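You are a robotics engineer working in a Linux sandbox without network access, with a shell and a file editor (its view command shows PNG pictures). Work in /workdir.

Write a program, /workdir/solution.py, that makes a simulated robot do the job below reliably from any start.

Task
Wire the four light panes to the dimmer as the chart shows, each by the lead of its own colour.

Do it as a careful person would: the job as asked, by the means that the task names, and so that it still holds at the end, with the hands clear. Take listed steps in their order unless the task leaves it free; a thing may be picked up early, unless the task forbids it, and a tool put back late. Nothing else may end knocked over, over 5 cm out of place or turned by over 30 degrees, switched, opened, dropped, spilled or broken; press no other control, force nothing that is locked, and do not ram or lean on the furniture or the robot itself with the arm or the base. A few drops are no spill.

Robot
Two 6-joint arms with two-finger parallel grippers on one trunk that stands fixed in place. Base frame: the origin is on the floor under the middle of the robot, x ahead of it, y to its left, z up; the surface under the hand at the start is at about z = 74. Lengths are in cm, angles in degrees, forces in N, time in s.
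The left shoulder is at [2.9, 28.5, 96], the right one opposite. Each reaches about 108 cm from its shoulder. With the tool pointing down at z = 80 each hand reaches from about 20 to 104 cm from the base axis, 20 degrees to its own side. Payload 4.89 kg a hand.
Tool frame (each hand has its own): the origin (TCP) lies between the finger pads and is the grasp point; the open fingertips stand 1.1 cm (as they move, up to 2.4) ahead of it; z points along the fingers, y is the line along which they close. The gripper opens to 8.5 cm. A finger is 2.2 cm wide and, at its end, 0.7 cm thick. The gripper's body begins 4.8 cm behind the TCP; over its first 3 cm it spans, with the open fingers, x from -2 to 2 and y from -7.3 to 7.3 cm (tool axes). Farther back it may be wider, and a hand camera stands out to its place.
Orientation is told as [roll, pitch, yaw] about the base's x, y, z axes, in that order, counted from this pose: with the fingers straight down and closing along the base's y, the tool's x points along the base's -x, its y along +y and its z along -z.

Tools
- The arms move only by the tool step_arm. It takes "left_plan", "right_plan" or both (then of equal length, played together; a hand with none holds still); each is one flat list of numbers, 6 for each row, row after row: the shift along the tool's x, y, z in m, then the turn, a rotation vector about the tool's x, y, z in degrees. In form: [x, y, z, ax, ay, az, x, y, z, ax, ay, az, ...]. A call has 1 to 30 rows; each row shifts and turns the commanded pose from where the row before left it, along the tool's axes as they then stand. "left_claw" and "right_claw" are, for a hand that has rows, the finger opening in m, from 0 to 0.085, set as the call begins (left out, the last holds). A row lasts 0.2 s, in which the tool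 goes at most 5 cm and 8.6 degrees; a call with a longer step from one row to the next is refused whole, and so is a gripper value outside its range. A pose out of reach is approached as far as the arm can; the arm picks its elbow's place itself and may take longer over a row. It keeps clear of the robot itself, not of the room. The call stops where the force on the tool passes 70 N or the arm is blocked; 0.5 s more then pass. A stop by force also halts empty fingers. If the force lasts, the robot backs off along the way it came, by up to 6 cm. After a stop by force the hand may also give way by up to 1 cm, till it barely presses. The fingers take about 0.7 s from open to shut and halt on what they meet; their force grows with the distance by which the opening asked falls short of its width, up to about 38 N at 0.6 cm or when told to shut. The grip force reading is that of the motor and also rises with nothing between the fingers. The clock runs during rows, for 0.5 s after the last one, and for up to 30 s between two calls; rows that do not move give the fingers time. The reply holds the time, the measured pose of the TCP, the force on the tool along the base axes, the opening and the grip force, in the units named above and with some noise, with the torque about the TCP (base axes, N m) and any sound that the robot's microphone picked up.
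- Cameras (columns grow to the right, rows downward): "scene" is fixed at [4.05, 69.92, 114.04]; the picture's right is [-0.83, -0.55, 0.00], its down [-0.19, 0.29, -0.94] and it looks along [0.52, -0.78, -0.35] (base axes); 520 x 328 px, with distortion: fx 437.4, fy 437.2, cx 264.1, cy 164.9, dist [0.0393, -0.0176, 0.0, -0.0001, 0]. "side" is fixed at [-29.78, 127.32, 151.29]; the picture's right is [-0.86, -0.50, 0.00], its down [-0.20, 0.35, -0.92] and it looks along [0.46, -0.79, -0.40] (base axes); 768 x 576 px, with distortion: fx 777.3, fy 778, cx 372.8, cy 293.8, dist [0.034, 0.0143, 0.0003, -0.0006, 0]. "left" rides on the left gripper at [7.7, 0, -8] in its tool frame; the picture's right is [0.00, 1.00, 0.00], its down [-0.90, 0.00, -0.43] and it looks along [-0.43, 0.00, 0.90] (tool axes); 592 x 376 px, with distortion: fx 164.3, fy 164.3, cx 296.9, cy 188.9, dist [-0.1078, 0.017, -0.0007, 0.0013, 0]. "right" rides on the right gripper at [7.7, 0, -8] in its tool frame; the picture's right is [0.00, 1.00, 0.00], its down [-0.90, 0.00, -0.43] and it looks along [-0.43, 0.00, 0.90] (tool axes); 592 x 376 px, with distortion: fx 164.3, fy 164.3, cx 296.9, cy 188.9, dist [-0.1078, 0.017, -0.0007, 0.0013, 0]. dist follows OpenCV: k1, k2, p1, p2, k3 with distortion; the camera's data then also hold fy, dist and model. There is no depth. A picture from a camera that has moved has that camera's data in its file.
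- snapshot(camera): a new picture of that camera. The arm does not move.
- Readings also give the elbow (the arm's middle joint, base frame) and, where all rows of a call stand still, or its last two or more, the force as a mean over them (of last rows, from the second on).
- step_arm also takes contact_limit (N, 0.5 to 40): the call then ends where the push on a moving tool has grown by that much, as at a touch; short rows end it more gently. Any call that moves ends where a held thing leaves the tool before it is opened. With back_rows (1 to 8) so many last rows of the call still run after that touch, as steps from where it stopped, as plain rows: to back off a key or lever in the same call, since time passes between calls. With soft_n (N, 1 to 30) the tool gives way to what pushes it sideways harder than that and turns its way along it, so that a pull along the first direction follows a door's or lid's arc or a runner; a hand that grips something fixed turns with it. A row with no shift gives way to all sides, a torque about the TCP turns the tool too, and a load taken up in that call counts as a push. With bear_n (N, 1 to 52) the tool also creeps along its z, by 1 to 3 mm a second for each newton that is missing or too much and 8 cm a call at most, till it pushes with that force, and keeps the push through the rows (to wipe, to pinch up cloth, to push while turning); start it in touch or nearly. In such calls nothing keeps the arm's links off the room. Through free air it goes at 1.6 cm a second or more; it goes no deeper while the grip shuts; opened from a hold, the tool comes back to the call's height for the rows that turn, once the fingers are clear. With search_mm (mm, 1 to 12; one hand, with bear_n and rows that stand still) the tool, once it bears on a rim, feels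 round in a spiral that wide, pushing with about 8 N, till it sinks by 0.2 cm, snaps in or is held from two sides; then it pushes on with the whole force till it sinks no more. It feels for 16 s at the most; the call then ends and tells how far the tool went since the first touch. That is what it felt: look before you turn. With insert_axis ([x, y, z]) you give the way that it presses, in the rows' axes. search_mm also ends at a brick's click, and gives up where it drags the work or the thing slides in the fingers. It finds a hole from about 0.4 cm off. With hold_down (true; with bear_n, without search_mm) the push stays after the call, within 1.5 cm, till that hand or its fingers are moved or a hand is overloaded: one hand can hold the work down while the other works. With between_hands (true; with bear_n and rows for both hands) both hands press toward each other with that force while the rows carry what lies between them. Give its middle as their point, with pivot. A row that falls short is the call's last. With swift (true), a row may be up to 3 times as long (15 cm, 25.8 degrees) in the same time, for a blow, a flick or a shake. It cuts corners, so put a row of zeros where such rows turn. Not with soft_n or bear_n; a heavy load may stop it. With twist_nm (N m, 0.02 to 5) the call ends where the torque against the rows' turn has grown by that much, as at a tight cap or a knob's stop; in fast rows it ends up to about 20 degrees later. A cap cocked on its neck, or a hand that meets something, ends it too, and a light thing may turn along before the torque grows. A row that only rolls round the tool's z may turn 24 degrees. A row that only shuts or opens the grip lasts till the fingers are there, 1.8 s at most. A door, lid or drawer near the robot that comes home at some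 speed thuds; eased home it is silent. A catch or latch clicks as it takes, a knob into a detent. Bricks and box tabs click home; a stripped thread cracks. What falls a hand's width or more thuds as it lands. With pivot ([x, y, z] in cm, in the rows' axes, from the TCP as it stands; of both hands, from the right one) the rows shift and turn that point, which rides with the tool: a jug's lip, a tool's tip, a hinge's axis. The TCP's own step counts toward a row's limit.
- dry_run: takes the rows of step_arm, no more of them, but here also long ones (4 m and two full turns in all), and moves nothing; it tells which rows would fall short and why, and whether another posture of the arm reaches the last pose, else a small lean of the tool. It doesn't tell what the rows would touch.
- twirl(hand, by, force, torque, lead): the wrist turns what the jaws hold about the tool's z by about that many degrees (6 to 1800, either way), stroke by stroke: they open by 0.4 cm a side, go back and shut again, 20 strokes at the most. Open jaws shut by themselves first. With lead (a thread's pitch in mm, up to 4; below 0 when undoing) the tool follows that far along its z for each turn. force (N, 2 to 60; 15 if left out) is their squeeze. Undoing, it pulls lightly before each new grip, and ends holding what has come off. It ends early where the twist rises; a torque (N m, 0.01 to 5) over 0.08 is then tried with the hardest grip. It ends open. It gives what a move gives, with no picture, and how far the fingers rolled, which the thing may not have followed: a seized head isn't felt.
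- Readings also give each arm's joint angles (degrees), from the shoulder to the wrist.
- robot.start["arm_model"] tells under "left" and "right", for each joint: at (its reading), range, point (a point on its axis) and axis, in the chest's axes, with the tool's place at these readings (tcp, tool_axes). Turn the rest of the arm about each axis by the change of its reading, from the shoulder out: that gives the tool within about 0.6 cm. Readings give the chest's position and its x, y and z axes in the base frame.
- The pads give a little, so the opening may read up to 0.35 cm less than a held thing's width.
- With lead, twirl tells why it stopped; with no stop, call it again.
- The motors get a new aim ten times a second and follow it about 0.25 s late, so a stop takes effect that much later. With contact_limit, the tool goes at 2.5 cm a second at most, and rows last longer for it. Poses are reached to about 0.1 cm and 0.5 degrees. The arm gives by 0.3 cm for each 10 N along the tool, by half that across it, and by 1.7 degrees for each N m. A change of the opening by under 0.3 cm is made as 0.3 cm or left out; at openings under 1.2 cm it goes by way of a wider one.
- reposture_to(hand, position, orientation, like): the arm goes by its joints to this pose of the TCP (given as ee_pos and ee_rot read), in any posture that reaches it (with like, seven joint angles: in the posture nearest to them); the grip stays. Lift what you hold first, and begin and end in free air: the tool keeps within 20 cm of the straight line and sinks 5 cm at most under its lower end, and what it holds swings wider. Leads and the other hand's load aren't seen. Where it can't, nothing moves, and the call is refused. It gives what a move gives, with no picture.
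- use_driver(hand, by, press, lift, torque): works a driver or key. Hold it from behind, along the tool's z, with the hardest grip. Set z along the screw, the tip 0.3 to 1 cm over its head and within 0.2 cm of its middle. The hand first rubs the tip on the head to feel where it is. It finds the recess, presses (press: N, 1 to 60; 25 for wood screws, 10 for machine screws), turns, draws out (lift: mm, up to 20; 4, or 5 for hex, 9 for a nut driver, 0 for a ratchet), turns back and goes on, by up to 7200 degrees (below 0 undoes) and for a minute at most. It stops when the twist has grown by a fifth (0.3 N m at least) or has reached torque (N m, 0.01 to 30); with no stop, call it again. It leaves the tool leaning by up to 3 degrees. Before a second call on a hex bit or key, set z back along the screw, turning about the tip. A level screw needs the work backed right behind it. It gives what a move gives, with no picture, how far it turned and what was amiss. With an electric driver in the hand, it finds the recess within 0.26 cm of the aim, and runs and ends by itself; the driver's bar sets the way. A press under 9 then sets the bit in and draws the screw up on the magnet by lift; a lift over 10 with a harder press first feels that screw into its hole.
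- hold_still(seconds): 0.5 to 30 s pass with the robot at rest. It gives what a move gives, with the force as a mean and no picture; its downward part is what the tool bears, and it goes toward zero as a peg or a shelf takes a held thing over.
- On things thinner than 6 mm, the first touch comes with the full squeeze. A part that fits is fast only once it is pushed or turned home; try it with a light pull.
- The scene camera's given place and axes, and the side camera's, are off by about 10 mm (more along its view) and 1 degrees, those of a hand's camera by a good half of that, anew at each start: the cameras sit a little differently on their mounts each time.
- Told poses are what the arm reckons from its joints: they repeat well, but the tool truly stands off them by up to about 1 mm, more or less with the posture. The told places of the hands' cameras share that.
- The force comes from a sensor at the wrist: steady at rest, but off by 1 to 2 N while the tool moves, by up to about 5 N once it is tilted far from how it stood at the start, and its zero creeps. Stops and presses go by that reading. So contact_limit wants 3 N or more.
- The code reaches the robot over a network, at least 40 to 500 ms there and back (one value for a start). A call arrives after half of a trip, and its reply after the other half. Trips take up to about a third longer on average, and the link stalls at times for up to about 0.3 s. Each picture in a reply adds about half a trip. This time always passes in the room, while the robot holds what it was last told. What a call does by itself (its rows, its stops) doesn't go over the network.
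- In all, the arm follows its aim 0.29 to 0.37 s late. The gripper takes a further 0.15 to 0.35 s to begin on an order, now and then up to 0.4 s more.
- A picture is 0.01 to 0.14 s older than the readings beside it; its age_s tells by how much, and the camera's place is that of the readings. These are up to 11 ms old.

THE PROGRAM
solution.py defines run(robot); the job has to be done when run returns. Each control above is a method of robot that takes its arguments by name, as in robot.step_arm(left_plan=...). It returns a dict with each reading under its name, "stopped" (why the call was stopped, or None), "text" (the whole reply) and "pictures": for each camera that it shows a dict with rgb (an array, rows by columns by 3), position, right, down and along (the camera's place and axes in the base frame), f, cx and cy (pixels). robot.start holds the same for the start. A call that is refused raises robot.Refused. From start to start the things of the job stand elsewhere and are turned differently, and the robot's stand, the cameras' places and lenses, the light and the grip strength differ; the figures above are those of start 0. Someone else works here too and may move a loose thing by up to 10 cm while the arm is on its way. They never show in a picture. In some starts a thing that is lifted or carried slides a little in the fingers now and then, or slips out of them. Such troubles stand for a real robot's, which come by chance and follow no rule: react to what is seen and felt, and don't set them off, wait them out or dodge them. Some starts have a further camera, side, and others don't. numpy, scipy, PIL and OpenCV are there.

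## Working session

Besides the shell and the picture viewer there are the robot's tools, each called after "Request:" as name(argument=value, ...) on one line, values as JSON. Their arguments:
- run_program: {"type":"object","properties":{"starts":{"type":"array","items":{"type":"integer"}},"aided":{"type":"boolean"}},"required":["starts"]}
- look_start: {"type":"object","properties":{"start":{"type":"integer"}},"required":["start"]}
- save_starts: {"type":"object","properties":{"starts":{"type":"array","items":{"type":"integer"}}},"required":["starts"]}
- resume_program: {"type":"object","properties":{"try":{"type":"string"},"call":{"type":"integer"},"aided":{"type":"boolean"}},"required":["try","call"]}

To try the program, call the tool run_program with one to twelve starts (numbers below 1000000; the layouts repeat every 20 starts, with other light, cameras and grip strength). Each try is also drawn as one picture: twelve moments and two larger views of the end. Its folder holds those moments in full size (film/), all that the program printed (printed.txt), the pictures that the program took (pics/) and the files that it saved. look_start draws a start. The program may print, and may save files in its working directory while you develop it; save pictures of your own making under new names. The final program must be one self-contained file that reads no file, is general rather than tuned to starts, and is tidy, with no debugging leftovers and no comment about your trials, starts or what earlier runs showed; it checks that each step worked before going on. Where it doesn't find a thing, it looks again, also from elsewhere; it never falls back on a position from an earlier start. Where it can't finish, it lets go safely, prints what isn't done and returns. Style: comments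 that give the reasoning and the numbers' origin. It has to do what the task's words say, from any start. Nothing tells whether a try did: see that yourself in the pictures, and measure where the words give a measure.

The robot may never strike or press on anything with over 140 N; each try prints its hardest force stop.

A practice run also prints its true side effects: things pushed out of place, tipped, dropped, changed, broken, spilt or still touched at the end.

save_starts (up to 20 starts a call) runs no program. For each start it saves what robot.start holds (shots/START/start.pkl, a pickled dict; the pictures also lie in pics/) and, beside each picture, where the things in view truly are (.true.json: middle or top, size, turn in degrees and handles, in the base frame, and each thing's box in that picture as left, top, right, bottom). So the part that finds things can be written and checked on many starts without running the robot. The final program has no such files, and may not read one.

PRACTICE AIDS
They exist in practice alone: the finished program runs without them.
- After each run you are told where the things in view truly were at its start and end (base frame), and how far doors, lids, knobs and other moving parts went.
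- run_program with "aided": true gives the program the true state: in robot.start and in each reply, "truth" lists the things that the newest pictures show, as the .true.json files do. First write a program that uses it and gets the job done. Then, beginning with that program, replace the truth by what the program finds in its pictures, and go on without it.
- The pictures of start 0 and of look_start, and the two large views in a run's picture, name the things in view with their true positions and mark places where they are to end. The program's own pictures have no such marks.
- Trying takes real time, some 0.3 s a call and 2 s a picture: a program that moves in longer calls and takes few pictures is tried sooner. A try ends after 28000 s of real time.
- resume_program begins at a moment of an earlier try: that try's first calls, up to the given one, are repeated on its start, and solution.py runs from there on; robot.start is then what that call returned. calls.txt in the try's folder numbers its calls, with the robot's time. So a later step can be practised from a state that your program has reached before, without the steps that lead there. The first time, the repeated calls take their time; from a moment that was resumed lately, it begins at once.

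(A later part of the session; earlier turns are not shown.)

```bash
cd /workdir && sed -n 800,1240p solution.py
```

```text
        return min(room_to_boxes(balls, self.boxes), np.inf if other is None else room_between(balls, other) - 0.3)

    def route(self, hand, goal, opening, enough=0.9):
        """A way to the goal that stays above the leads and clear of the boxes and the other arm, or None.
        The first that has enough room, or about as much as its ends, is taken; failing that the roomiest."""
        start = self.pose(hand)
        opening = max(opening, self.gap(hand))
        if self.room(hand, goal, opening) < 0:
            return None
        best = (0.1, None)
        # A way straight up or down needs no height.
        lowest = TABLE_Z if start.at_height(goal.place[2]).is_near(goal, 1.0) else TRAVEL_Z
        for height, back in ((lowest, 0), (TRAVEL_Z, 7), (TRAVEL_Z + 6, 7), (OVER_SCREENS_Z, 0), (OVER_SCREENS_Z, 9),
                             (OVER_SCREENS_Z, -6), (TRAVEL_Z, 16), (OVER_SCREENS_Z + 10, 12)):
            first, last = (pose.at_height(max(pose.place[2], height)) for pose in (start, goal))
            route = [first, first.shifted([-back, 0, 0]), last.shifted([-back, 0, 0]), last, goal]
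            route = [b for a, b in zip([start] + route, route) if np.linalg.norm(b.place - a.place) > 0.01 or b is goal]
            steps = [start] + [pose for a, b in zip([start] + route, route) for pose in a.towards(b, 2.0)]
            # The arm may stand a hair beyond the limits that plans keep to; that must not hold it there.
            rooms = list(itertools.dropwhile(np.isinf, (self.room(hand, pose, opening) for pose in steps)))
            if min(rooms) >= min(enough, rooms[0] - 0.3, rooms[-1] - 0.3):
                return route
            best = max(best, (min(rooms), route), key=lambda choice: choice[0])
        return best[1]

    def travel(self, hand, goal, opening=None, **options):
        """Go to the goal by a free way and come to rest there."""
        route = self.route(hand, goal, opening or 0.0)
        if route is None:
            raise Trouble(f"the {hand} hand has no free way")
        stopped = self.move({hand: route}, opening, rest=1, **options)
        if stopped or not self.pose(hand).is_near(goal, 1.0):
            raise Trouble(f"the {hand} hand did not arrive: {stopped}")


def other_hand(hand):
    return HANDS[1 - HANDS.index(hand)]


# ---------------------------------------------------------------- choosing grasps and holds

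GRASP_Z = TABLE_Z + FINGERTIP + 0.06    # the fingertips just clear the table
GRASP_BACK = 0.25       # the TCP behind the body's middle: the pads then end 0.45 cm short of its front
FRAME_OPENING = 4.5     # 1.5 cm of play on each side of a screen's frame, which leans where it stands on a cord
CORD_GAPS = (0.1, 0.75)     # what the fingers read when shut on a cord of 0.3 cm, or on two
PLUG_DROP = GRASP_Z - TABLE_Z - PLUG_RADIUS     # a held plug's axis below the TCP
PIN_REACH = GRASP_BACK + BODY_LENGTH / 2 + PIN_LENGTH       # its pin's tip ahead of the TCP
ROLLS = (0.0, -12.0, 10.0, 17.0)    # of the plugging hand, towards the box's middle; more, and a finger's link meets the box
HOLD_FORCE = 45.0       # a box slides at about 7 N and a plug latches at 16; this makes the box stand about 30
HOLD_PULL = 8.0         # the holding hand also draws the box towards the plug, by half of what that takes
ARM_GIVE = 0.04         # cm for each newton, sideways at the fingertips


class Grasp:
    """A way to take a plug. With a `socket`, (box, index), it holds the plug squarely, fit for going in
    there; without one it only serves to move the plug. `gaps` bound what the shut fingers should read."""

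    def __init__(self, plug, hand, pose, opening=OPENING, gaps=(0.95, 1.2), socket=None):
        self.plug, self.hand, self.pose, self.opening, self.gaps, self.socket = plug, hand, pose, opening, gaps, socket
        self.tips = pose.place + FINGERTIP * pose.axes[:, 2]
        self.by_cord = gaps == CORD_GAPS
        self.blind = self.by_cord       # whether the plug is too covered to be aimed at from near
        self.droop, self.lag = 0.0, 0.0     # how far its pin is taken to point down, and to stand back, between the pads

    def is_like(self, other):
        """Whether the other took hold of the same plug's body, or of the same piece of cord."""
        return (self.plug.colour, self.by_cord) == (other.plug.colour, other.by_cord) \
            and np.linalg.norm(self.tips - other.tips) < 2.0


def way_down(arm, pose, opening):
    """Balls that fill the arm's way straight down to this pose on the table; None if it is out of reach."""
    way = [arm.balls(pose.at_height(z), opening) for z in (TRAVEL_Z + 1, TABLE_Z + 8, TABLE_Z + 5, pose.place[2])]
    return None if any(balls is None for balls in way) else np.vstack(way)


def room_for_grasp(arms, hand, boxes, pose, opening):
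    """The least room while the hand comes down to this pose, with the other one parked."""
    balls = way_down(arms[hand], pose, opening)
    if balls is None:
        return -np.inf
    return min(room_to_boxes(balls, boxes), room_between(balls, arms[other_hand(hand)].parked_balls) - 1.0)


def square_grasp(arms, boxes, plug, socket):
    """The grasp from straight above with the pin pointing away from the camera, or None."""
    hand = plugging_hand(*socket)
    place = plug.middle - GRASP_BACK * unit(plug.heading)
    # The wrist cannot reach a gap of 18 degrees, but the shutting pads turn a plug by half of that.
    for skew, turns in itertools.product((0, 5, -5, 10, -10), (0, 360, -360)):
        pose = Pose([*place[:2], GRASP_Z], [0, 0, wrap(plug.heading) + skew + turns])
        if room_for_grasp(arms, hand, boxes, pose, OPENING) > 0.3:
            return Grasp(plug, hand, pose, socket=socket)
    return None


def both_hands_grasps(plug, tips, pitch, yaw, opening, gaps):
    """All the ways for either hand to bring its fingertips to this place and attitude."""
    for hand, flip, turns in itertools.product(HANDS, (0, 180), (0, 360, -360)):
        pose = Pose(tips, [0, pitch, wrap(yaw + flip) + turns])
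        yield Grasp(plug, hand, pose.shifted(-FINGERTIP * pose.axes[:, 2]), opening, gaps)


def body_grasps(cords, plug):
    """Ways to take a plug by its body just to move it: askew, leaning, or over the cords beside it.
    Each as (cost, grasp)."""
    for back, skew, lift, pitch in itertools.product((0.0, 1.0, -1.1), (0, 25, -25, 45, -45), (0.0, 0.3), (0, 20, -20)):
        if not (pitch and lift) and not (back and abs(skew) > 30):
            opening = OPENING + 3.6 * np.sin(np.radians(skew)) ** 2
            tips = plug.middle - back * unit(plug.heading)
            tips[2] = GRASP_Z - FINGERTIP + lift + 1.1 * abs(np.sin(np.radians(pitch)))     # a leaning pad's corner is lower
            low, high = cords.under(tips, plug.heading + skew, 1.3, opening / 2 + 0.8)
            # Lifted by a cord's thickness the fingertips pass over the cords on the table, and still reach below the axis.
            cost = high + low * (0.2 if lift else 1.0) + lift + abs(skew) / 100 + abs(pitch) / 40 + 0.15 * abs(back)
            for grasp in both_hands_grasps(plug, tips, pitch, plug.heading + skew, opening, (0.9, 1.25 + abs(skew) / 25)):
                yield cost, grasp


def cord_grasps(cords, plug):
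    """Ways to take a plug by a free stretch of its cord, which draws it out from under others. Each as (cost, grasp)."""
    for middle, heading, length, scatter in cords.stretches(plug):
        # Once it is drawn along, the plug lies in line with that stretch. A single straight cord scatters by 0.25 cm.
        trailing = Plug(plug.colour, middle + length * unit(heading) + PLUG_RADIUS * UP, heading, plug.score)
        others = sum(cords.under(middle, heading, 1.5, 2.1, but=plug.colour))
        cost = 0.5 + length / 20 + 6 * max(0.0, scatter - 0.25) + others
        for grasp in both_hands_grasps(trailing, middle + 0.06 * UP, 0, heading, OPENING, CORD_GAPS):
            yield cost, grasp


def cheapest_grasp(arms, boxes, choices, tried):
    """Of these (cost, grasp) the best for which there is room, or None."""
    def surcharge(grasp):
        # Far over on the other side an arm may be stopped by the other's shoulder.
        crossing = max(0.0, -arms[grasp.hand].side * grasp.pose.place[1]) / 20
        repeats = sum(1.5 + 0.5 * (other.hand == grasp.hand) for other in tried if grasp.is_like(other))
        return crossing + repeats + abs(grasp.pose.angles[2]) / 1000

    choices = [(cost + surcharge(grasp), grasp) for cost, grasp in choices]
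    best = (np.inf, None)
    for cost, grasp in sorted(choices, key=lambda choice: choice[0]):
        if cost < best[0]:
            room = room_for_grasp(arms, grasp.hand, boxes, grasp.pose, grasp.opening)
            if room > 0.2:
                best = min(best, (cost + max(0.0, 1.0 - room), grasp), key=lambda choice: choice[0])
    return best[1]


def plugging_hand(box, index):
    """The hand on the socket's side of the box, so that the arms do not cross when the other holds it."""
    return "left" if box.offsets[index] > 0 else "right"


def pin_tip(droop, lag):
    """The tip of a held plug's pin, in the tool's axes. A plug that droops has lain on the front edge of its body."""
    return np.array([lag - PIN_REACH, 0.0, PLUG_DROP + PIN_LENGTH * np.sin(np.radians(droop))])


def leaning(yaw, roll, pitch, turn=0.0):
    """The orientation, as the robot tells it, of a hand that is rolled about this heading, then pitched, then turned."""
    lean = Rotation.from_euler("ZXY", [yaw, roll, pitch], degrees=True)
    return (lean * Rotation.from_euler("z", turn, degrees=True)).as_euler("xyz", degrees=True)


def plugging_pose(box, index, depth, roll=0.0, droop=0.0, lag=0.0):
    """The TCP's pose with the held plug's pin this deep in the socket. The plug is round, so the hand may roll."""
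    tip = Pose(box.at(depth, box.offsets[index]), leaning(box.yaw, roll, -droop))
    return tip.shifted(-tip.axes @ pin_tip(droop, lag))


def way_in(arm, box, index, roll):
    """Balls that fill the arm's way into this socket and back up; None if it is out of reach."""
    way = [arm.balls(plugging_pose(box, index, depth, roll).shifted(rise * UP), OPENING)
           for depth, rise in ((PIN_LENGTH, 0), (PIN_LENGTH, 2.5), (PIN_LENGTH, 4.8), (-2.0, 2.5))]
    return None if any(balls is None for balls in way) else np.vstack(way)


def viewing_pose(target, angles, distance, sight=24.0, aside=0.0):
    """The pose from which the hand's camera sees the target at this distance, `sight` degrees off the
    tool's z. The camera sits at [7.7, 0, -8] in the tool's axes; the fingers hide all from 32 degrees on."""
    pose, sight = Pose(target, angles), np.radians(sight)
    return pose.shifted(pose.axes @ (distance * np.array([np.sin(sight), 0, -np.cos(sight)]) - [7.7, -aside, -8]))


def helping_poses(box, place):
    """Where a hand can keep a box from being dragged by the cord that runs under it at this place. It takes a screen by
    the frame's middle, where the upright bar is. The dimmer is too deep for that: the fingertips go before its top edge."""
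    if box.is_dimmer:
        left = np.clip((place - box.middle) @ unit(box.yaw + 90), 2 - box.width / 2, box.width / 2 - 2)
        tcp, turns = box.at(-2.0, left, BOX_HEIGHT - SOCKET_HEIGHT - 1.3 + FINGERTIP), (0, 90, -90, 45, -45)
    else:
        tcp, turns = box.at(FRAME_FROM + FRAME_THICKNESS / 2, 0.0, FRAME_HEIGHT - SOCKET_HEIGHT), (-90, 90)
    return sorted((Pose(tcp, [0, 0, box.yaw + turn]) for turn in turns), key=lambda pose: abs(pose.angles[2]))


def best_hold(arms, boxes, box, index, hand):
    """How the other hand is to hold the box down while `hand` plugs this socket: its pose, with the
    shut fingertips on the box's top, and the roll of the plugging hand. None if there is no room."""
    arm, holder = arms[hand], arms[other_hand(hand)]
    ways = {roll: way_in(arm, box, index, roll) for roll in arm.side * np.array(ROLLS)}
    swept = {roll: way for roll, way in ways.items() if way is not None and room_to_boxes(way, boxes) > 0.1}
    corners = np.array(list(itertools.product((0, BOX_DEPTH), (-box.width / 2, box.width / 2))))
    choices = []
    for behind, lever in itertools.product((2.5, 4.5, 6.5) if box.is_dimmer else (2.5,), np.arange(4.0, 15.1, 1.2)):
        spot = np.array([behind, box.offsets[index] - arm.side * lever])
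        # The box turns about the fingertips when the push's moment passes that of the friction at its
        # corners: 0.55 of their load, which is their share of the hold and of about 12 N of weight.
        load = 3 + HOLD_FORCE * np.prod(1 - np.abs(corners - spot) / [BOX_DEPTH, box.width], axis=1)
        stands = 0.55 * load @ np.linalg.norm(corners - spot, axis=1) / lever
        if abs(spot[1]) < box.width / 2 - 1.6:
            for lean, tip_back, turn, roll in itertools.product((0, 12, 24), range(-36, 37, 12), range(-90, 91, 30), swept):
                awkward = np.hypot(lean, tip_back) / 5 + abs(turn) / 30 + abs(roll) / 5
                choices.append((awkward - min(stands, 30), *spot, lean, tip_back, turn, roll))
    best = (0.2, None)
    for _, behind, left, lean, tip_back, turn, roll in sorted(choices):
        pose = Pose(box.at(behind, left, BOX_HEIGHT - SOCKET_HEIGHT), leaning(box.yaw, arm.side * lean, -tip_back, turn))
        pose = pose.shifted(-FINGERTIP * pose.axes[:, 2])
        balls = holder.balls(pose, 0.0)
        # The pads themselves are meant to touch, so the room to the boxes is judged a little higher up.
        room = -np.inf if balls is None else room_to_boxes(balls + [0, 0, 1.8, 0], boxes)
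        if room > best[0]:
            room = min(room, room_between(balls, swept[roll]) - 0.3)
        if room > best[0]:
            best = (room, (pose, roll))
            if room > 1.1:
                break
    return best[1]



# ---------------------------------------------------------------- the job

WIDE_OPEN = 8.5     # the fingers then hide the least of a picture
FEW_CORDS = 0.6     # less cord than this (cm) under the fingers is only blur from nearby
EDGE_MARGIN = 4.0   # a plug's middle from the table's edge: its length to the pin's tip, and the edge's doubt
GENTLE_PULL = 4.5   # above the noise of a moving hand's force reading, below the 7 N at which a box slides

# How the pin is tried: (left, up, droop). The hole takes it from 0.2 cm off, so steps of 0.27 leave no gaps; up and
# down come first, as that is how a plug shifts between the pads. A cord may also have lifted the plug's rear until
# the pin met the table, at 14 degrees; such a plug only goes in with the hand tipped forward by as much.
PROBES = [(0, 0, 0), (0, 0.27, 0), (0, 0, 14), (0, -0.27, 0), (0, 0, 7),
          (0.23, 0.14, 0), (-0.23, -0.14, 0), (-0.23, 0.14, 0), (0.23, -0.14, 0),
          (0.2, 0.1, 14), (-0.2, 0.1, 14), (0, -0.54, 0), (0, 0.54, 0)]
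FREE_PIN = 0.66     # a pin that lies in line gets 0.7 to 0.95 cm deep under a light push; one that binds, less

# A pin that binds in its socket is rocked by these (pitch, yaw, push). A plug may sit 8 degrees askew between the
# pads, but past a pitch of 3 the hand would meet a screen's frame. A plug latches at 12 to 17 N and may slide
# between the pads from 18 N on, so more than that is tried last.
ROCKING = [(pitch, yaw, 16.5) for pitch, yaw in ((-1.5, 0), (1.5, 0), (0, -1.5), (0, 1.5), (-3, 0), (3, 0),
                                                 (-5.5, 0), (0, -2.5), (0, 2.5), (-8, 0))]
ROCKING += [(pitch, yaw, push) for push in (19.0, 22.0) for pitch, yaw in ((3, 0), (-7, 0), (0, -2), (0, 2), (-7, 0))]

# From where the table is pictured (x, distance from the middle, height); the later ones when a plug is not found.
OVERVIEWS = [(47, 14, 24), (38, 9, 22), (50, 26, 28), (55, 9, 28), (38, 26, 26)]


class Job(Rig):
    def __init__(self, robot):
        super().__init__(robot)
        self.wanted = []        # (box, socket index, colour) for all eight sockets
        self.doubtful = []      # (box, socket index) where a plug sits that may not be latched
        self.pressed = []       # those of them that have been latched anew
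        self.views = []         # the latest pictures: two of the boxes' fronts, then two from above
        self.plugs = {}         # the loose plugs in them, by colour
        self.held = None        # the grasp, while a plug is in a hand
        self.pull = GENTLE_PULL     # how hard that hand may pull at the cord; 0 once the cord has held it back
        self.holder = None      # the hand that presses on a box
        self.lifter = None      # the hand that holds a screen up
        self.shifts = 0         # how often a screen has been moved out of the way
        self.unchecked = []     # (box, colour) for each try that is left to draw a lead from under a box
        self.tried = []         # the grasps that did not end in a socket, so that they are not simply repeated
        self.freed = None       # the colour of the plug that was last laid free
        self.covered = set()    # the colours of which a plug looked clear from afar but not from near
        self.edge = None        # the x of the table's near edge
        self.hauls = collections.Counter()          # how often each lead has been drawn up over that edge
        self.setbacks = collections.Counter()       # failed steps, by the lead's colour

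    # ---- looking

    def station(self, hand, x, y, z, pitch=0):
        """A pose on this hand's side of the dimmer (before that is found: of the robot's middle)."""
        middle = self.boxes[0].middle[1] if self.boxes else 0.0
        return Pose([x, middle + self.arms[hand].side * y, TABLE_Z + z], [0, pitch, 0])

    def look_with_both(self, x, y, z, pitch=0):
        """Both hands go to like places on their own sides and take a picture."""
        def goal(hand):
            # Near its shoulder a hand cannot tip as far forward, and near a box it has to stay higher.
            poses = [self.station(hand, x, y, z + higher, pitch * share)
                     for higher in (0, 5, 10) for share in (1.0, 0.8, 0.6)]
            return next((pose for pose in poses if self.room(hand, pose, WIDE_OPEN) > 1.0), poses[0])

        # The hand that is farther over to the other side makes way first, unless the other hems it in.
        order = sorted(HANDS, key=lambda hand: self.arms[hand].side * (self.pose(hand).place - goal(hand).place)[1])
        for hand in order if self.route(order[0], goal(order[0]), WIDE_OPEN) else order[::-1]:
            self.travel(hand, goal(hand), WIDE_OPEN)
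        return [self.look(hand) for hand in HANDS]

    def park(self, hand):
        """The fingers stay a little open: shutting as they set off, they might catch an arching cord."""
        if not self.pose(hand).is_near(self.arms[hand].parked, 1.0):
            self.travel(hand, self.arms[hand].parked, OPENING)

    def survey(self):
        """Find the boxes, calibrate both cameras on their rings, and read the chart."""
        self.move({hand: [self.pose(hand).at_height(max(self.pose(hand).place[2], OVER_SCREENS_Z + 3))] for hand in HANDS})
        from_above = self.look_with_both(44, 14, 28)    # a camera's first picture tells it the table's colour
        for x, y in ((41, 12), (36, 16), (44, 9), (32, 12)):
            self.boxes = []
            for camera in self.cameras.values():
                camera.mount[:] = 0.0
            # A screen's rings are faint from the side, so the hands also look from farther out.
            views = self.look_with_both(x, y + 16, 17, -40) + self.look_with_both(x, y, 17, -40)
            self.boxes = find_boxes(views) or []
            if self.boxes and self.calibrate(views):
                break
        else:
            raise Trouble("the dimmer and the screens were not found")
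        self.edge = np.mean([near_edge(view) for view in from_above])
        for hand, x, y, z in (("left", 46, 14, 32), ("right", 46, 14, 32), ("left", 52, 0, 36), ("right", 38, 0, 40)):
            self.park(other_hand(hand))
            self.travel(hand, self.station(hand, x, y, z, -70))
            order = read_chart(self.look(hand), self.boxes[0])
            if order:
                break
        else:
            raise Trouble("the chart could not be read")
        self.wanted = [(self.boxes[0], index, colour) for index, colour in enumerate(order)]
        self.wanted += [(box, index, colour) for box in self.boxes[1:] for index, colour in enumerate(box.kinds)]
        self.unchecked = [pair for pair in itertools.product(self.boxes, COLOURS) for _ in range(3)]

    def calibrate(self, views):
        """A camera's told mount is off by up to a centimetre. The rings stand still, so seeing them with
        the hand turned several ways shows that error. Tells whether the pictures then agree."""
        for hand in HANDS:
            self.park(other_hand(hand))
            for pitch, turn, distance, sight in ((-40, 0, 18, 30), (-40, -35, 20, 30), (-40, 35, 20, 30),
                                                 (-58, 0, 20, 22), (-15, 0, 19, 35)):
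                pose = viewing_pose(self.boxes[0].middle, [0, pitch, turn * self.arms[hand].side], distance, sight)
                if self.room(hand, pose, WIDE_OPEN) > 1.0:
                    self.travel(hand, pose, WIDE_OPEN)
                    views = views + [self.look(hand)]
        mounts = [camera.mount for camera in self.cameras.values()]
        for find in (search_rings, functools.partial(sight_rings, reach=0.6)):
            sightings = find(views, self.boxes)
            if len(sightings) < 12:
                return False
            misses = adjust(sightings, self.boxes, mounts)
        seen = {(box, index) for _, box, index, _ in sightings}
        # A mount is off by some 0.6 cm and 0.6 degrees; five times that means that rings have been mixed up.
        return len(seen) == 8 and len(misses) > 30 and np.percentile(misses, 80) < 1.0 and np.abs(mounts).max() < 3.0

    def follow_box(self, box, views):
        """Bring a box's pose up to date, as it may have been moved. Tells whether enough of its rings were seen."""
        def evidence(placed):
            # A ring with a plug in it is easily mismatched where a cord crosses it, so it counts half.
            return sum(0.5 if index in box.plugged else 1.0 for _, _, index, _ in sight_rings(views, [placed], 1.5))

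        score, found = max((search_box(view, box.kinds, box) for view in views), key=lambda result: result[0])
        found.plugged = box.plugged
        # The search is coarse, so it is heeded only if more rings show where it puts the box.
        best = max([box, found] if score > CLEAR_BOX else [box], key=evidence)
        if evidence(best) < 1:
            return False
        box.middle, box.yaw = best.middle, best.yaw
        adjust(sight_rings(views, [box], 1.5), [box], yaw_doubt=3.0)
        return True

    def look_over(self, overview):
        """Picture the boxes and the table, and check what is in each socket."""
        front = self.boxes[0].middle[0]
        self.views = self.look_with_both(front - 16, 14, 17, -40)
        lost = [box for box in self.boxes if not self.follow_box(box, self.views)]
        if lost:        # a screen that has been turned outwards shows its rings from farther out
            views = self.views + self.look_with_both(front - 16, 30, 17, -40)
            for box in lost:
                self.follow_box(box, views)
        self.views += self.look_with_both(*overview)
        self.doubtful = []
        for box, index, colour in self.wanted:
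            # A cord may hide a plug from one camera, or pass for one, so what is believed changes only if all agree.
            seen = {plug_in_socket(view, box, index, colour) for view in self.views
                    if view.shows(view.project(box.at(-2.0, box.offsets[index])))}
            if index in box.plugged and seen == {False} and self.ring_shows(box, index):
                del box.plugged[index]
            elif index not in box.plugged and seen == {True} and not self.ring_shows(box, index):
                box.plugged[index] = colour
                self.doubtful.append((box, index))
        for colour in COLOURS:
            plugs = loose_plugs(self.views, colour, self.boxes) if self.open_sockets(colour) else []
            self.plugs[colour] = [plug for plug in plugs if plug.score > SURE_PLUG or self.among_leads(plug.middle)]

    def inspect(self):
        """A pull at a cord may have drawn a plug part way out again, which only shows from right above it."""
        for box in self.boxes:
            hand = "right" if box.middle[1] < self.boxes[0].middle[1] else "left"
            self.park(other_hand(hand))
            poses = [viewing_pose(box.at(-out, 0.0), [0, 0, box.yaw], 29.0, 0.0) for out in (1.5, 5.0, 10.0)]
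            self.travel(hand, next((pose for pose in poses if self.room(hand, pose, WIDE_OPEN) > 1.0), poses[0]), WIDE_OPEN)
            view = self.look(hand)
            # Where the picture is still against a latch that has been heard twice more, it is the picture that errs.
            self.doubtful += [(box, index) for index, colour in box.plugged.items()
                              if stands_out(view, box, index, colour) and self.pressed.count((box, index)) < 2]

    def ring_shows(self, box, index):
        """Whether the socket looks empty from the front; from above, a plug may pass for the ring."""
        return any(match_ring(view, box.kinds[index], box.socket(index), box.yaw, 1.0) is not None
                   for view in self.views[:2])

    # ---- choosing

    def open_sockets(self, colour=None):
        return [(box, index) for box, index, wanted in self.wanted if index not in box.plugged and colour in (None, wanted)]

    def among_leads(self, place):
        """Whether this place is in front of the row of boxes; other things stand beyond its ends."""
        return abs(place[1] - self.boxes[0].middle[1]) < 30

    def pairings(self, plugs, sockets):
        """Each of a lead's loose plugs with its socket. A lead lies as a U; its left end has to go to
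        the socket on the left, or the cord gets a loop and is then barely long enough."""
        if len(plugs) == 2:
            left = unit(plugs[0].heading + 90) + unit(plugs[1].heading + 90)
            plugs = sorted(plugs, key=lambda plug: plug.middle @ left)
            sockets = sorted(sockets, key=lambda socket: socket[0].socket(socket[1])[1])
        return zip(plugs, sockets)

    def grasp_for(self, plug, socket):
        """The square grasp for that socket if the plug lies free; else one that serves to lay it free, or None."""
        square, choices = None, []
        if socket:
            cords = Cords(self.views, self.boxes, plug.middle, 7.0, plug)
            square, choices = square_grasp(self.arms, self.boxes, plug, socket), body_grasps(cords, plug)
            in_the_way = max(cords.under(plug.middle + 0.2 * unit(plug.heading), plug.heading, 1.7, OPENING / 2 + 0.7))
            if square and in_the_way < FEW_CORDS and not any(map(square.is_like, self.tried)):
                return square
        choices = [*choices, *cord_grasps(Cords(self.views, self.boxes, plug.middle, 13.0), plug)]
        return cheapest_grasp(self.arms, self.boxes, choices, self.tried) or square

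    def blind_grasp(self, plug):
        """A grasp on the body of a covered plug, for when its cord offers no hold either; or None."""
        cords = Cords(self.views, self.boxes, plug.middle, 7.0, plug)
```

```bash
cd /workdir && sed -n 1240,1733p solution.py
```

```text
        cords = Cords(self.views, self.boxes, plug.middle, 7.0, plug)
        grasp = cheapest_grasp(self.arms, self.boxes, body_grasps(cords, plug), self.tried)
        if grasp:
            grasp.blind, grasp.gaps = True, (grasp.gaps[0], grasp.gaps[1] + 0.4)    # a cord may come along
        return grasp

    def choose(self, at_a_loss):
        """The next grasp, or None if no plug is seen that can be taken. Where a lead has too few plugs in
        plain view, what half fits a plug is taken for a covered one; when at a loss, whatever fits at all."""
        choices = []
        for colour, plugs in self.plugs.items():
            sockets = self.open_sockets(colour)
            bar = SURE_PLUG if colour in self.covered else CLEAR_PLUG
            clear = [plug for plug in plugs if plug.score > bar][:len(sockets)]
            covered = [(plug, None) for plug in plugs[len(clear):] if plug.score > HALF_PLUG or at_a_loss]
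            for plug, socket in [*self.pairings(clear, sockets), *covered[:2 * (len(clear) < len(sockets))]]:
                # Plugs near the boxes go first, before seated leads come to lie over them. A lead's end for the
                # screen goes before its other end, which opens the U; once begun, the lead is finished, and a
                # plug that has been laid free is taken at once. A lead that has given trouble waits, and
                # so does a plug that has been taken before and is still in the same place.
                rank = 3 * self.setbacks[colour] - plug.middle[0] / 2 - 3 * (len(sockets) == 1)
                rank += 2 * sum(last.plug.colour == colour and np.linalg.norm(last.plug.middle - plug.middle) < 3
                                for last in self.tried)
                if socket:
                    rank -= 3 * (not socket[0].is_dimmer)
                    rank -= 10 * (colour == self.freed)
                choices.append((rank + (0 if socket else 10 * (1 - plug.score)), plug, socket))
        choices.sort(key=lambda choice: choice[0])
        grasps = (self.grasp_for(plug, socket) for _, plug, socket in choices)
        blind = (self.blind_grasp(plug) for _, plug, _ in choices if at_a_loss and plug.score > HALF_PLUG)
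        return next(filter(None, itertools.chain(grasps, blind)), None)

    def free_spots(self, grasp, miss):
        """Poses in which to lay the held plug down, the best first: on bare table well clear of the boxes, within
        the lead's length, and turned so that the plug can then be taken squarely. `miss` tells by how much a
        place falls short of where the plug should go; without it, it stays near the hand."""
        here, colour = self.pose(grasp.hand), grasp.plug.colour
        cords = Cords(self.views, self.boxes, here.place, 22.0, None if grasp.by_cord else grasp.plug)
        rears = [box.at(-BODY_LENGTH - RELIEF_LENGTH, box.offsets[index])
                 for box, index, wanted in self.wanted if wanted == colour and index in box.plugged]
        # A lead is 60 cm long. But where a plug is only guessed at, the cord may have been taken anywhere.
        leashes = [(rear, 36 if grasp.plug.score > CLEAR_PLUG else np.linalg.norm(here.place - rear) + 1) for rear in rears]
        # A held cord is stiff enough to push the lead's other plug ahead of it, and over the edge.
        pushed = [plug.middle[0] for plug in self.plugs[colour] if grasp.by_cord]
        spare = max(min(pushed, default=np.inf) - self.edge - EDGE_MARGIN, 0.5)
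        choices = []
        for dx, dy, turn in itertools.product(np.arange(-18, 19, 2.0), np.arange(-18, 19, 2.0), (0, 40, -40, 80, -80)):
            turned = here.angles[2] + turn - grasp.pose.angles[2]
            pose = Pose(here.at_height(grasp.pose.place[2]).place + [dx, dy, 0], grasp.pose.angles + [0, 0, turned])
            to_plug = Rotation.from_euler("z", turned, degrees=True).apply(grasp.plug.middle - grasp.pose.place)
            plug, shift = Plug(colour, pose.place + to_plug, grasp.plug.heading + turned, 1.0), pose.place - grasp.pose.place
            clear = min((box.middle - plug.middle) @ unit(box.yaw) for box in self.boxes
                        if box.is_dimmer or abs((plug.middle - box.middle) @ unit(box.yaw + 90)) < box.width / 2 + 7)
            # A cord can only pull, so then the hand has to go ahead of the plug, by more than the slack.
            follows = not grasp.by_cord or (shift @ unit(plug.heading) < -5 and shift @ unit(grasp.plug.heading) < 0)
            stays_on = plug.middle[0] > self.edge + EDGE_MARGIN and -shift[0] < spare
            if follows and clear > 10 and stays_on and self.among_leads(plug.middle) \
                    and all(np.linalg.norm(pose.place - rear) < length for rear, length in leashes):
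                cost = miss(plug.middle) / 2 if miss else np.hypot(dx, dy) / 8
                clutter = max(cords.under(plug.middle, plug.heading, 4.0, 3.5))
                choices.append((cost + abs(turn) / 40 + clutter / 2, plug, pose))
        for _, plug, pose in sorted(choices, key=lambda choice: choice[0]):
            if room_for_grasp(self.arms, grasp.hand, self.boxes, pose, grasp.opening) > 0.5 \
                    and all(square_grasp(self.arms, self.boxes, plug, socket) for socket in self.open_sockets(colour)):
                yield pose

    # ---- handling a plug

    def take(self, grasp):
        """Look at the plug again on the way down, as it may have been moved, and shut the fingers on it."""
        hand = grasp.hand
        self.tried.append(grasp)
        self.park(other_hand(hand))
        self.travel(hand, grasp.pose.shifted(8.5 * UP), grasp.opening)
        if grasp.blind:
            self.covered.discard(grasp.plug.colour)
        else:
            grasp = self.aim(grasp)
        if grasp.socket:
            self.move({hand: [grasp.pose.shifted(4 * UP)]}, rest=1, contact_limit=6)
            grasp = self.aim(grasp)
        above = grasp.pose.shifted(0.8 * UP)
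        if self.move({hand: [above]}, rest=1, contact_limit=6):
            raise Trouble("something is in the way of the fingers")
        self.settle(hand, above)
        if self.move({hand: [grasp.pose]}, step=0.2, contact_limit=4):
            if not self.pose(hand).is_near(grasp.pose, 0.35):
                raise Trouble("the fingers did not get down to the plug")
            # A fingertip stands on a cord, and would pinch it against the table in shutting.
            self.move({hand: [self.pose(hand).shifted(0.15 * UP)]}, rest=1)
        self.shut_on(grasp)

    def aim(self, grasp):
        """The grasp again, from a new picture of its plug."""
        view, old = self.look(grasp.hand), grasp.plug
        plug = fit_plug(view, old.colour, old.middle, old.heading + np.arange(-12, 12.1, 1.5), 0.8, 0.05)
        if plug.score < CLEAR_PLUG:
            self.covered.add(plug.colour)
            raise Trouble("the plug is covered, or not where it was")
        if not grasp.socket:
            return Grasp(plug, grasp.hand, grasp.pose.shifted(plug.middle - old.middle), grasp.opening, grasp.gaps)
        again = square_grasp(self.arms, self.boxes, plug, grasp.socket)
        if again is None or abs(again.pose.angles[2] - grasp.pose.angles[2]) > 45:
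            raise Trouble("the plug cannot be taken squarely after all")
        return again

    def shut_on(self, grasp):
        """Shut the fingers, and open them again if they meet nothing, or a cord along with the plug."""
        self.grip(grasp.hand, 0.0)
        gap = self.gap(grasp.hand)
        if not grasp.gaps[0] < gap < grasp.gaps[1]:
            self.grip(grasp.hand, grasp.opening)
            raise Trouble(f"the fingers shut to {gap} cm, which is not the plug's width")
        self.held, self.pull = grasp, GENTLE_PULL

    def carry(self, hand, goal):
        """Travel with a plug, and give way if a cord pulls. Tilting the hand changes the force reading
        too, by 1 N in 9 degrees, so the way is cut into pieces that turn it no more than that."""
        # A detour would drag the lead about, and so slow a hand needs little room.
        route, steps, first = self.route(hand, goal, 0.0, enough=0.1), [self.pose(hand)], 0
        if route is None:
            raise Trouble(f"the {hand} hand has no free way")
        for pose in route:
            steps += steps[-1].towards(pose, 2.0)
        for last, pose in enumerate(steps):
            if pose is steps[-1] or np.linalg.norm((pose.angles - steps[first].angles) * [1, 1, 0.25]) > 7:
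                if self.move({hand: steps[first + 1:last + 1]}, contact_limit=self.pull or GENTLE_PULL):
                    here = self.pose(hand).place
                    reached = min(range(first, last + 1), key=lambda k: np.linalg.norm(steps[k].place - here))
                    self.move({hand: steps[max(0, reached - 3):reached][::-1]}, contact_limit=10)
                    self.pull = 0.0
                    raise Trouble("a cord holds the hand back")
                first = last
        if self.gap(hand) < self.held.gaps[0] / 2:
            raise Trouble("the plug slipped out")

    def put_down(self, miss=None):
        """Lay the held plug on a free spot; if a cord does not let it get there, then right here or where it came from."""
        grasp, hand = self.held, self.held.hand
        free = list(itertools.islice(self.free_spots(grasp, miss), 1)) if self.pull else []
        for spot in [*free, None, grasp.pose]:
            here = self.pose(hand)
            spot = spot or Pose([*here.place[:2], grasp.pose.place[2]], [*grasp.pose.angles[:2], here.angles[2]])
            if self.gap(hand) > grasp.gaps[0] / 2 and spot.place[0] > min(self.edge + EDGE_MARGIN, grasp.pose.place[0] - 1):
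                try:
                    self.carry(hand, spot.shifted(1.2 * UP))
                except Trouble:
                    continue
                self.move({hand: [spot.shifted(0.1 * UP)]}, step=0.2, contact_limit=4)
                break
        self.held = None
        self.grip(hand, max(grasp.opening, self.gap(hand) + 1.0))

    def haul_in(self, colour):
        """A plug that is nowhere on the table may hang over its near edge: draw it up by the cord. Tells whether it did."""
        missing = len(self.open_sockets(colour)) > sum(plug.score > HALF_PLUG for plug in self.plugs[colour])
        found = runs_off(self.views[2:], colour, self.edge + EDGE_MARGIN) if missing and self.hauls[colour] < 6 else None
        if found is None:
            return False
        place, heading = found
        tips = np.array([*place[:2], max(GRASP_Z - FINGERTIP, place[2] - 1.5)])       # the cord in the middle of the pads
        unseen = Plug(colour, place + 4 * unit(heading), heading, 0.0)
        choices = [(0.0, grasp) for grasp in both_hands_grasps(unseen, tips, 0, heading, 2 * OPENING, CORD_GAPS)]
        grasp = cheapest_grasp(self.arms, self.boxes, choices, self.tried)
        if grasp is None:
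            return False
        self.hauls[colour] += 1
        self.take(grasp)
        # The hanging plug keeps the cord taut. Drawn in along itself, it gets the slack for being lifted.
        self.move({grasp.hand: [grasp.pose.shifted(1.5 * UP - 5 * unit(heading))]}, contact_limit=GENTLE_PULL)
        self.put_down(lambda spot: -2 * spot[0])
        return True

    # ---- a box in the way

    def free_a_lead(self):
        """Draw a lead from under a box, and tell whether there was one. A cord cannot
        slide under a box, so what has been seen to lie free is not checked again."""
        while self.unchecked:
            box, colour = self.unchecked.pop(0)
            # The far camera sees too little of a cord in a box's shade.
            place = runs_under(min(self.views[2:], key=lambda view: np.linalg.norm(view.place - box.middle)), box, colour)
            if place is not None and self.draw_out(box, colour, place):
                return True
        return False

    def draw_out(self, box, colour, place):
        """A box that stands on a cord would be dragged along, so one hand sees to the box
        while the other draws the lead out. Tells whether there was room for both."""
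        helper = "left" if place[1] > self.boxes[0].middle[1] else "right"

        def help_for(grasp):
            balls = None if grasp.hand == helper else way_down(self.arms[grasp.hand], grasp.pose, grasp.opening)
            poses = [] if balls is None else helping_poses(box, place)
            opening = 0.0 if box.is_dimmer else FRAME_OPENING
            return next((pose for pose in poses if self.room(helper, pose, opening, balls) > 0.4), None)

        # The plug nearer to that place is on the strand that runs farther under the box.
        choices = [(cost + np.linalg.norm(plug.middle - place) / 5, grasp)
                   for plug in self.plugs[colour] if plug.score > CLEAR_PLUG
                   for cost, grasp in body_grasps(Cords(self.views, self.boxes, plug.middle, 7.0, plug), plug)
                   if help_for(grasp)]
        grasp = cheapest_grasp(self.arms, self.boxes, choices, self.tried)
        if grasp is None:
            return False
        self.take(grasp)
        self.pull = 0.0     # should the helper fail, the plug stays here
        pose = help_for(grasp)
        if box.is_dimmer:
            self.travel(helper, pose, 0.0, contact_limit=8)
            self.move({helper: [pose.shifted(1.3 * unit(box.yaw))]}, step=0.3, contact_limit=5)
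            self.pull = 12.0    # twice the friction under half of its weight
            aim = grasp.plug.middle - 12 * unit(box.yaw)        # straight away from the fingertips
            self.put_down(lambda spot: np.linalg.norm(spot - aim))
            self.park(helper)
        else:
            self.lift_screen(helper, box, pose)
            self.pull = GENTLE_PULL
            self.put_down(lambda spot: -np.linalg.norm(spot - place))       # the farther away, the more cord comes out
        return True

    def lift_screen(self, hand, screen, pose):
        """Take a screen by its frame and raise it by a few cords' thickness."""
        self.travel(hand, pose.at_height(OVER_SCREENS_Z), FRAME_OPENING)
        self.lifter = hand
        if self.move({hand: [pose]}, rest=1, contact_limit=5):
            raise Trouble("the screen's frame is not where it was expected")
        self.grip(hand, 0.0)
        if abs(self.gap(hand) - FRAME_THICKNESS) > 0.5:
            raise Trouble("the fingers did not take the screen's frame")
        # The foot's weight lies in front of the frame, so the foot swings back by some 0.15 cm; the hand makes up for that.
        self.move({hand: [pose.shifted(1.4 * UP - 0.15 * unit(screen.yaw))]}, step=0.3, rest=2)
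        if self.force(hand)[2] > -6:        # half of its weight
            raise Trouble("the screen did not come up")

    def make_way(self, box, index):
        """If a screen's frame leaves the hand no room at this socket, set the screen a little back and aside.
        Tells whether it did. Two such shifts in all keep it well within 5 cm of its place."""
        hand = plugging_hand(box, index)
        arm = self.arms[hand]
        way = way_in(arm, box, index, arm.side * max(ROLLS))
        for screen in self.boxes[1:]:
            if screen is not box and way is not None and room_to_boxes(way, [screen]) < 0.4 and self.shifts < 2:
                self.park(other_hand(hand))
                for pose in helping_poses(screen, None):
                    if self.room(hand, pose, FRAME_OPENING) > 0.4:
                        self.shifts += 1
                        self.lift_screen(hand, screen, pose)
                        away = 1.3 * unit(screen.yaw) + arm.side * 1.0 * unit(screen.yaw + 90)
                        self.move({hand: [self.pose(hand).shifted(away)]}, step=0.3, contact_limit=5)
                        return True
        return False

    def release_screen(self):
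        hand, self.lifter = self.lifter, None
        if self.gap(hand) < FRAME_OPENING - 1:
            self.move({hand: [self.pose(hand).at_height(TABLE_Z + FRAME_HEIGHT - 0.6)]}, step=0.2, contact_limit=5)
            self.grip(hand, FRAME_OPENING)
        self.move({hand: [self.pose(hand).at_height(OVER_SCREENS_Z)]}, step=1.5)

    # ---- plugging in

    def face_socket(self, box, index, distance):
        """Pictures of the socket by the hand that holds the plug, one after the other. The hand tips forward,
        which brings the box out from behind the fingers, and stands aside, or the cord would hide the ring."""
        hand = self.held.hand
        for aside in self.arms[hand].side * np.array([2.5, -2.5, 6.0]):
            for pitch, turn in itertools.product((-30, -20, -42), (0, 25, -25)):
                pose = viewing_pose(box.socket(index), [0, pitch, box.yaw + turn], distance, aside=aside)
                if self.room(hand, pose, OPENING) > 0.8 and self.route(hand, pose, 0.0):
                    self.carry(hand, pose)
                    yield self.look(hand)
                    break

    def hold_box(self, box, index):
        """The other hand presses the box onto the table with its shut fingertips, and leaves the push on.
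        Gives the roll that keeps the plugging hand clear of it."""
        hand = plugging_hand(box, index)
        hold = best_hold(self.arms, self.boxes, box, index, hand)
        if hold is None:
            raise Trouble("there is no room to hold the box")
        holder, (pose, roll) = other_hand(hand), hold
        self.travel(holder, pose.at_height(max(pose.place[2] + 3, TRAVEL_Z)), 0.0)
        self.holder = holder
        if self.move({holder: [pose.shifted(0.8 * UP)]}, contact_limit=6) \
                or not self.move({holder: [pose.shifted(-0.6 * UP)]}, step=0.2, contact_limit=4):
            raise Trouble("the box's top is not where it was expected")
        idle, press = self.force(holder), dict(bear_n=HOLD_FORCE, hold_down=True, insert_axis=(-pose.axes[2]).tolist())
        self.move({holder: []}, rest=5, **press)
        # As it bends, the arm also shoves the box on with 5 to 14 N, which would add to the plug's push.
        # So it is drawn back until it pulls against that push instead.
        shove = (self.force(holder) - idle - HOLD_PULL * unit(box.yaw)) * [1, 1, 0]
        self.move({holder: [self.pose(holder).shifted(ARM_GIVE * shove)]}, step=0.25, rest=3, **press)
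        if self.force(holder)[2] < 0.7 * HOLD_FORCE:
            raise Trouble("the hold did not build up")
        return roll

    def release_box(self):
        holder, self.holder = self.holder, None
        self.move({holder: [self.pose(holder).shifted(4.5 * UP)]}, step=1.5)

    def depth(self, box):
        """How deep the held plug's pin is behind the box's front."""
        pose = self.pose(self.held.hand)
        return (pose.place + pose.axes @ pin_tip(self.held.droop, self.held.lag) - box.middle) @ unit(box.yaw)

    def probe(self, box, index, roll, left, up, droop):
        """Push the held plug's pin lightly at the socket or beside it. Gives how deep it got."""
        held, inward = self.held, unit(box.yaw)
        held.droop = droop
        ready = plugging_pose(box, index, -0.55, roll, droop, held.lag).shifted(left * unit(box.yaw + 90) + up * UP)
        self.move({held.hand: [ready]}, step=0.5, contact_limit=12)
        self.settle(held.hand, ready)
        # A pin slides in with up to 7 N; on the box's front the push rises at once.
        self.move({held.hand: [ready.shifted(1.55 * inward)]}, step=0.12, contact_limit=11)
        if self.gap(held.hand) < held.gaps[0] / 2:
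            raise Trouble("the plug slipped out")
        return self.depth(box)

    def draw_back(self, box, clearance):
        """Draw the held plug straight back until its pin is this far from the box's front."""
        hand = self.held.hand
        self.move({hand: [self.pose(hand).shifted(-(self.depth(box) + clearance) * unit(box.yaw))]}, step=0.4)

    def find_hole(self, box, index, roll):
        """Feel for the socket with the held plug's pin, and leave the pin part way in."""
        held, depths = self.held, {}
        self.carry(held.hand, plugging_pose(box, index, -0.8, roll))
        for left, up, droop in PROBES:
            if not droop or self.room(held.hand, plugging_pose(box, index, 0.0, roll, droop), OPENING) > 0:
                depth = self.probe(box, index, roll, left, up, droop)
                if depth > FREE_PIN:
                    return
                self.draw_back(box, 0.6)
                depths[left, up, droop] = depth + held.lag
                # The least depth is that of the box's front. The arm gives by 0.1 cm; the rest is the plug's lag.
                held.lag = min(min(depths.values()) - 0.1, 0.3)
                if max(depths.values()) - held.lag > FREE_PIN:
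                    break
        # If the pin has at least been in the socket's mouth, it may yet be rocked in.
        if self.probe(box, index, roll, *max(depths, key=depths.get)) < 0.3:
            self.draw_back(box, 1.8)
            raise Trouble("the pin did not find the socket")

    def push_home(self, box, index, roll):
        """Push the plug on in small steps until its latch is heard, then let go with both hands."""
        hand, inward = self.held.hand, unit(box.yaw)
        droop, pitch, turn, rocking = self.held.droop, 0.0, 0.0, list(ROCKING)
        pin = pin_tip(droop, self.held.lag) + [0.5, 0.0, 0.0]       # the middle of its part in the socket
        for _ in range(45):
            if self.heard("snap") or not rocking or self.depth(box) > PIN_LENGTH + 0.8:
                break
            here, push = self.pose(hand), -self.force(hand) @ inward
            pitch, turn, wanted = rocking.pop(0) if push > 14.5 else (pitch, turn, 18.0)     # what has eased it is kept
            goal = Pose(here.place + here.axes @ pin, leaning(box.yaw + turn, roll, pitch - droop))
            # The arm gives by 0.05 cm for each newton at the pin. Yielding to the side also keeps the pin from binding.
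            shift = np.clip(0.05 * (wanted - push), -0.1, 0.17) * inward + 0.008 * (self.force(hand) + push * inward)
            if self.move({hand: [goal.shifted(shift - goal.axes @ pin)]}, step=0.1, rest=1):
                break
        if not self.heard("snap"):
            self.move({hand: []}, rest=5)       # the latch may still be creeping over
        if not self.heard("snap"):
            # The first move only takes the bend out of the arm.
            self.move({hand: [Pose(self.pose(hand).place - 1.2 * inward, leaning(box.yaw, roll, -droop))]}, step=0.2)
            self.draw_back(box, 1.8)
            raise Trouble("the plug did not latch")
        box.plugged[index], self.held = self.held.plug.colour, None
        self.grip(hand, OPENING)
        unbent = self.pose(hand).shifted(-0.8 * inward)     # or the pads would scrape up the box's front
        self.move({hand: [unbent, unbent.shifted(-2.5 * unbent.axes[:, 2])]}, step=1.0)
        self.release_box()
        self.move({hand: [self.pose(hand).shifted(2.3 * UP - 3 * inward)]})

    def plug_in(self, box, index):
        """Bring the held plug to its socket, have the other hand hold the box, and plug it in."""
        # With the camera 26 cm off, the hand is still clear of a box that has been moved 10 cm towards it.
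        if not any(self.follow_box(box, [view]) for view in self.face_socket(box, index, 26.0)):
            raise Trouble("the socket is not in view")
        roll = self.hold_box(box, index)
        # Only now does the box stand as it will for the push.
        for view in self.face_socket(box, index, 19.5):
            sightings = sight_rings([view], [box], 1.2)
            if any(seen == index for _, _, seen, _ in sightings):
                adjust(sightings, [box], yaw_doubt=1.5)
                break
        self.find_hole(box, index, roll)
        self.push_home(box, index, roll)

    def press_again(self, box, index):
        """Take a plug where it hangs in its socket, and latch it."""
        hand, colour = plugging_hand(box, index), box.plugged.pop(index)
        self.park(other_hand(hand))
        self.travel(hand, plugging_pose(box, index, -8.0).at_height(TRAVEL_Z + 3), OPENING)
        roll = self.hold_box(box, index)
        pose = plugging_pose(box, index, PIN_LENGTH - 0.9, roll)      # it stands out by 0.4 cm to its whole pin
        self.travel(hand, pose.shifted(-3 * pose.axes[:, 2]), OPENING)
        if self.move({hand: [pose]}, step=0.5, contact_limit=6):
            raise Trouble("something is in the way of the fingers")
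        below = box.at(-12.0, box.offsets[index], PLUG_RADIUS - SOCKET_HEIGHT)      # where to lay it if it has to come out
        self.shut_on(Grasp(Plug(colour, below, box.yaw, 1.0), hand, Pose([*below[:2], GRASP_Z], [0, 0, box.yaw])))
        # Its latch is only heard again after it has popped, some 0.85 cm from home.
        for back in (0.4, 0.7, 1.0, 1.3):
            if not self.heard("pop"):
                self.move({hand: [pose.shifted(-back * unit(box.yaw))]}, step=0.1)
        self.push_home(box, index, roll)
        self.pressed.append((box, index))

    # ---- the whole

    def let_go(self):
        """Free the box and lay down the plug, whichever is in hand, and lift the fingers clear."""
        if self.lifter:
            self.release_screen()
        if self.holder:
            self.release_box()
        if self.held:
            with contextlib.suppress(Trouble):      # the plug has to go down even if the other hand cannot make room
                self.park(other_hand(self.held.hand))
            self.put_down()
        for hand in HANDS:
            if self.pose(hand).place[2] < TRAVEL_Z - 1:
                self.move({hand: [self.pose(hand).at_height(TRAVEL_Z)]})

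    def wire(self):
        """Look, do the next thing, and look again, until every plug is seen in its socket."""
        misses = 0      # looks in a row that showed no plug to take
        colour = None   # of the lead in hand
        for _ in range(100):
            try:
                self.let_go()
                if colour and not self.pull:        # its cord held the hand back, so it may yet be caught under a box
                    self.unchecked += [(box, colour) for box in self.boxes if colour not in box.plugged.values()]
                colour = None
                self.look_over(OVERVIEWS[misses % len(OVERVIEWS)])
                if self.free_a_lead():
                    continue
                if not self.open_sockets() and not self.doubtful:
                    self.inspect()
                if self.doubtful:
                    self.press_again(*self.doubtful[0])
                    continue
                if not self.open_sockets():
                    return
                grasp = self.choose(at_a_loss=misses >= 2)
                # A lead that hangs over the edge may slide off if it is only moved about.
                if not (grasp and grasp.socket) and any(map(self.haul_in, COLOURS)):
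                    continue
                misses = 0 if grasp else misses + 1
                if grasp is None:
                    raise Trouble("no plug was found that can be taken")
                if grasp.socket and self.make_way(*grasp.socket):
                    continue
                colour = grasp.plug.colour
                self.take(grasp)
                if grasp.socket:
                    self.plug_in(*grasp.socket)
                    self.tried.remove(grasp)
                else:
                    self.freed = colour
            except Trouble:
                self.setbacks[colour] += 1
                self.freed = None
                if sum(self.setbacks.values()) > 25:
                    raise
                self.stand_clear()
        raise Trouble("the leads could not be laid free")

    def stand_clear(self):
        """Let go of everything and take both hands up and away, as far as that can be done safely."""
        with contextlib.suppress(Trouble):
            self.let_go()
        # The hand that is farther over to the other side goes first; if the other is in its way, it tries again.
        for hand in 2 * sorted(HANDS, key=lambda hand: self.arms[hand].side * self.pose(hand).place[1]):
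            with contextlib.suppress(Trouble):
                self.park(hand)

    def report(self):
        undone = [f"the {colour} lead in " + (f"dimmer socket {index + 1}" if box.is_dimmer else "its pane's socket")
                  for box, index, colour in self.wanted if index not in box.plugged or (box, index) in self.doubtful]
        if not self.wanted:
            print("Not done: nothing has been wired.")
        else:
            print("Not done: " + "; ".join(undone) + "." if undone else "All four panes are wired as the chart shows.")


def run(robot):
    job = Job(robot)
    try:
        job.survey()
        job.wire()
    except Trouble as trouble:
        print("Giving up:", trouble)
    job.stand_clear()
    job.report()
```

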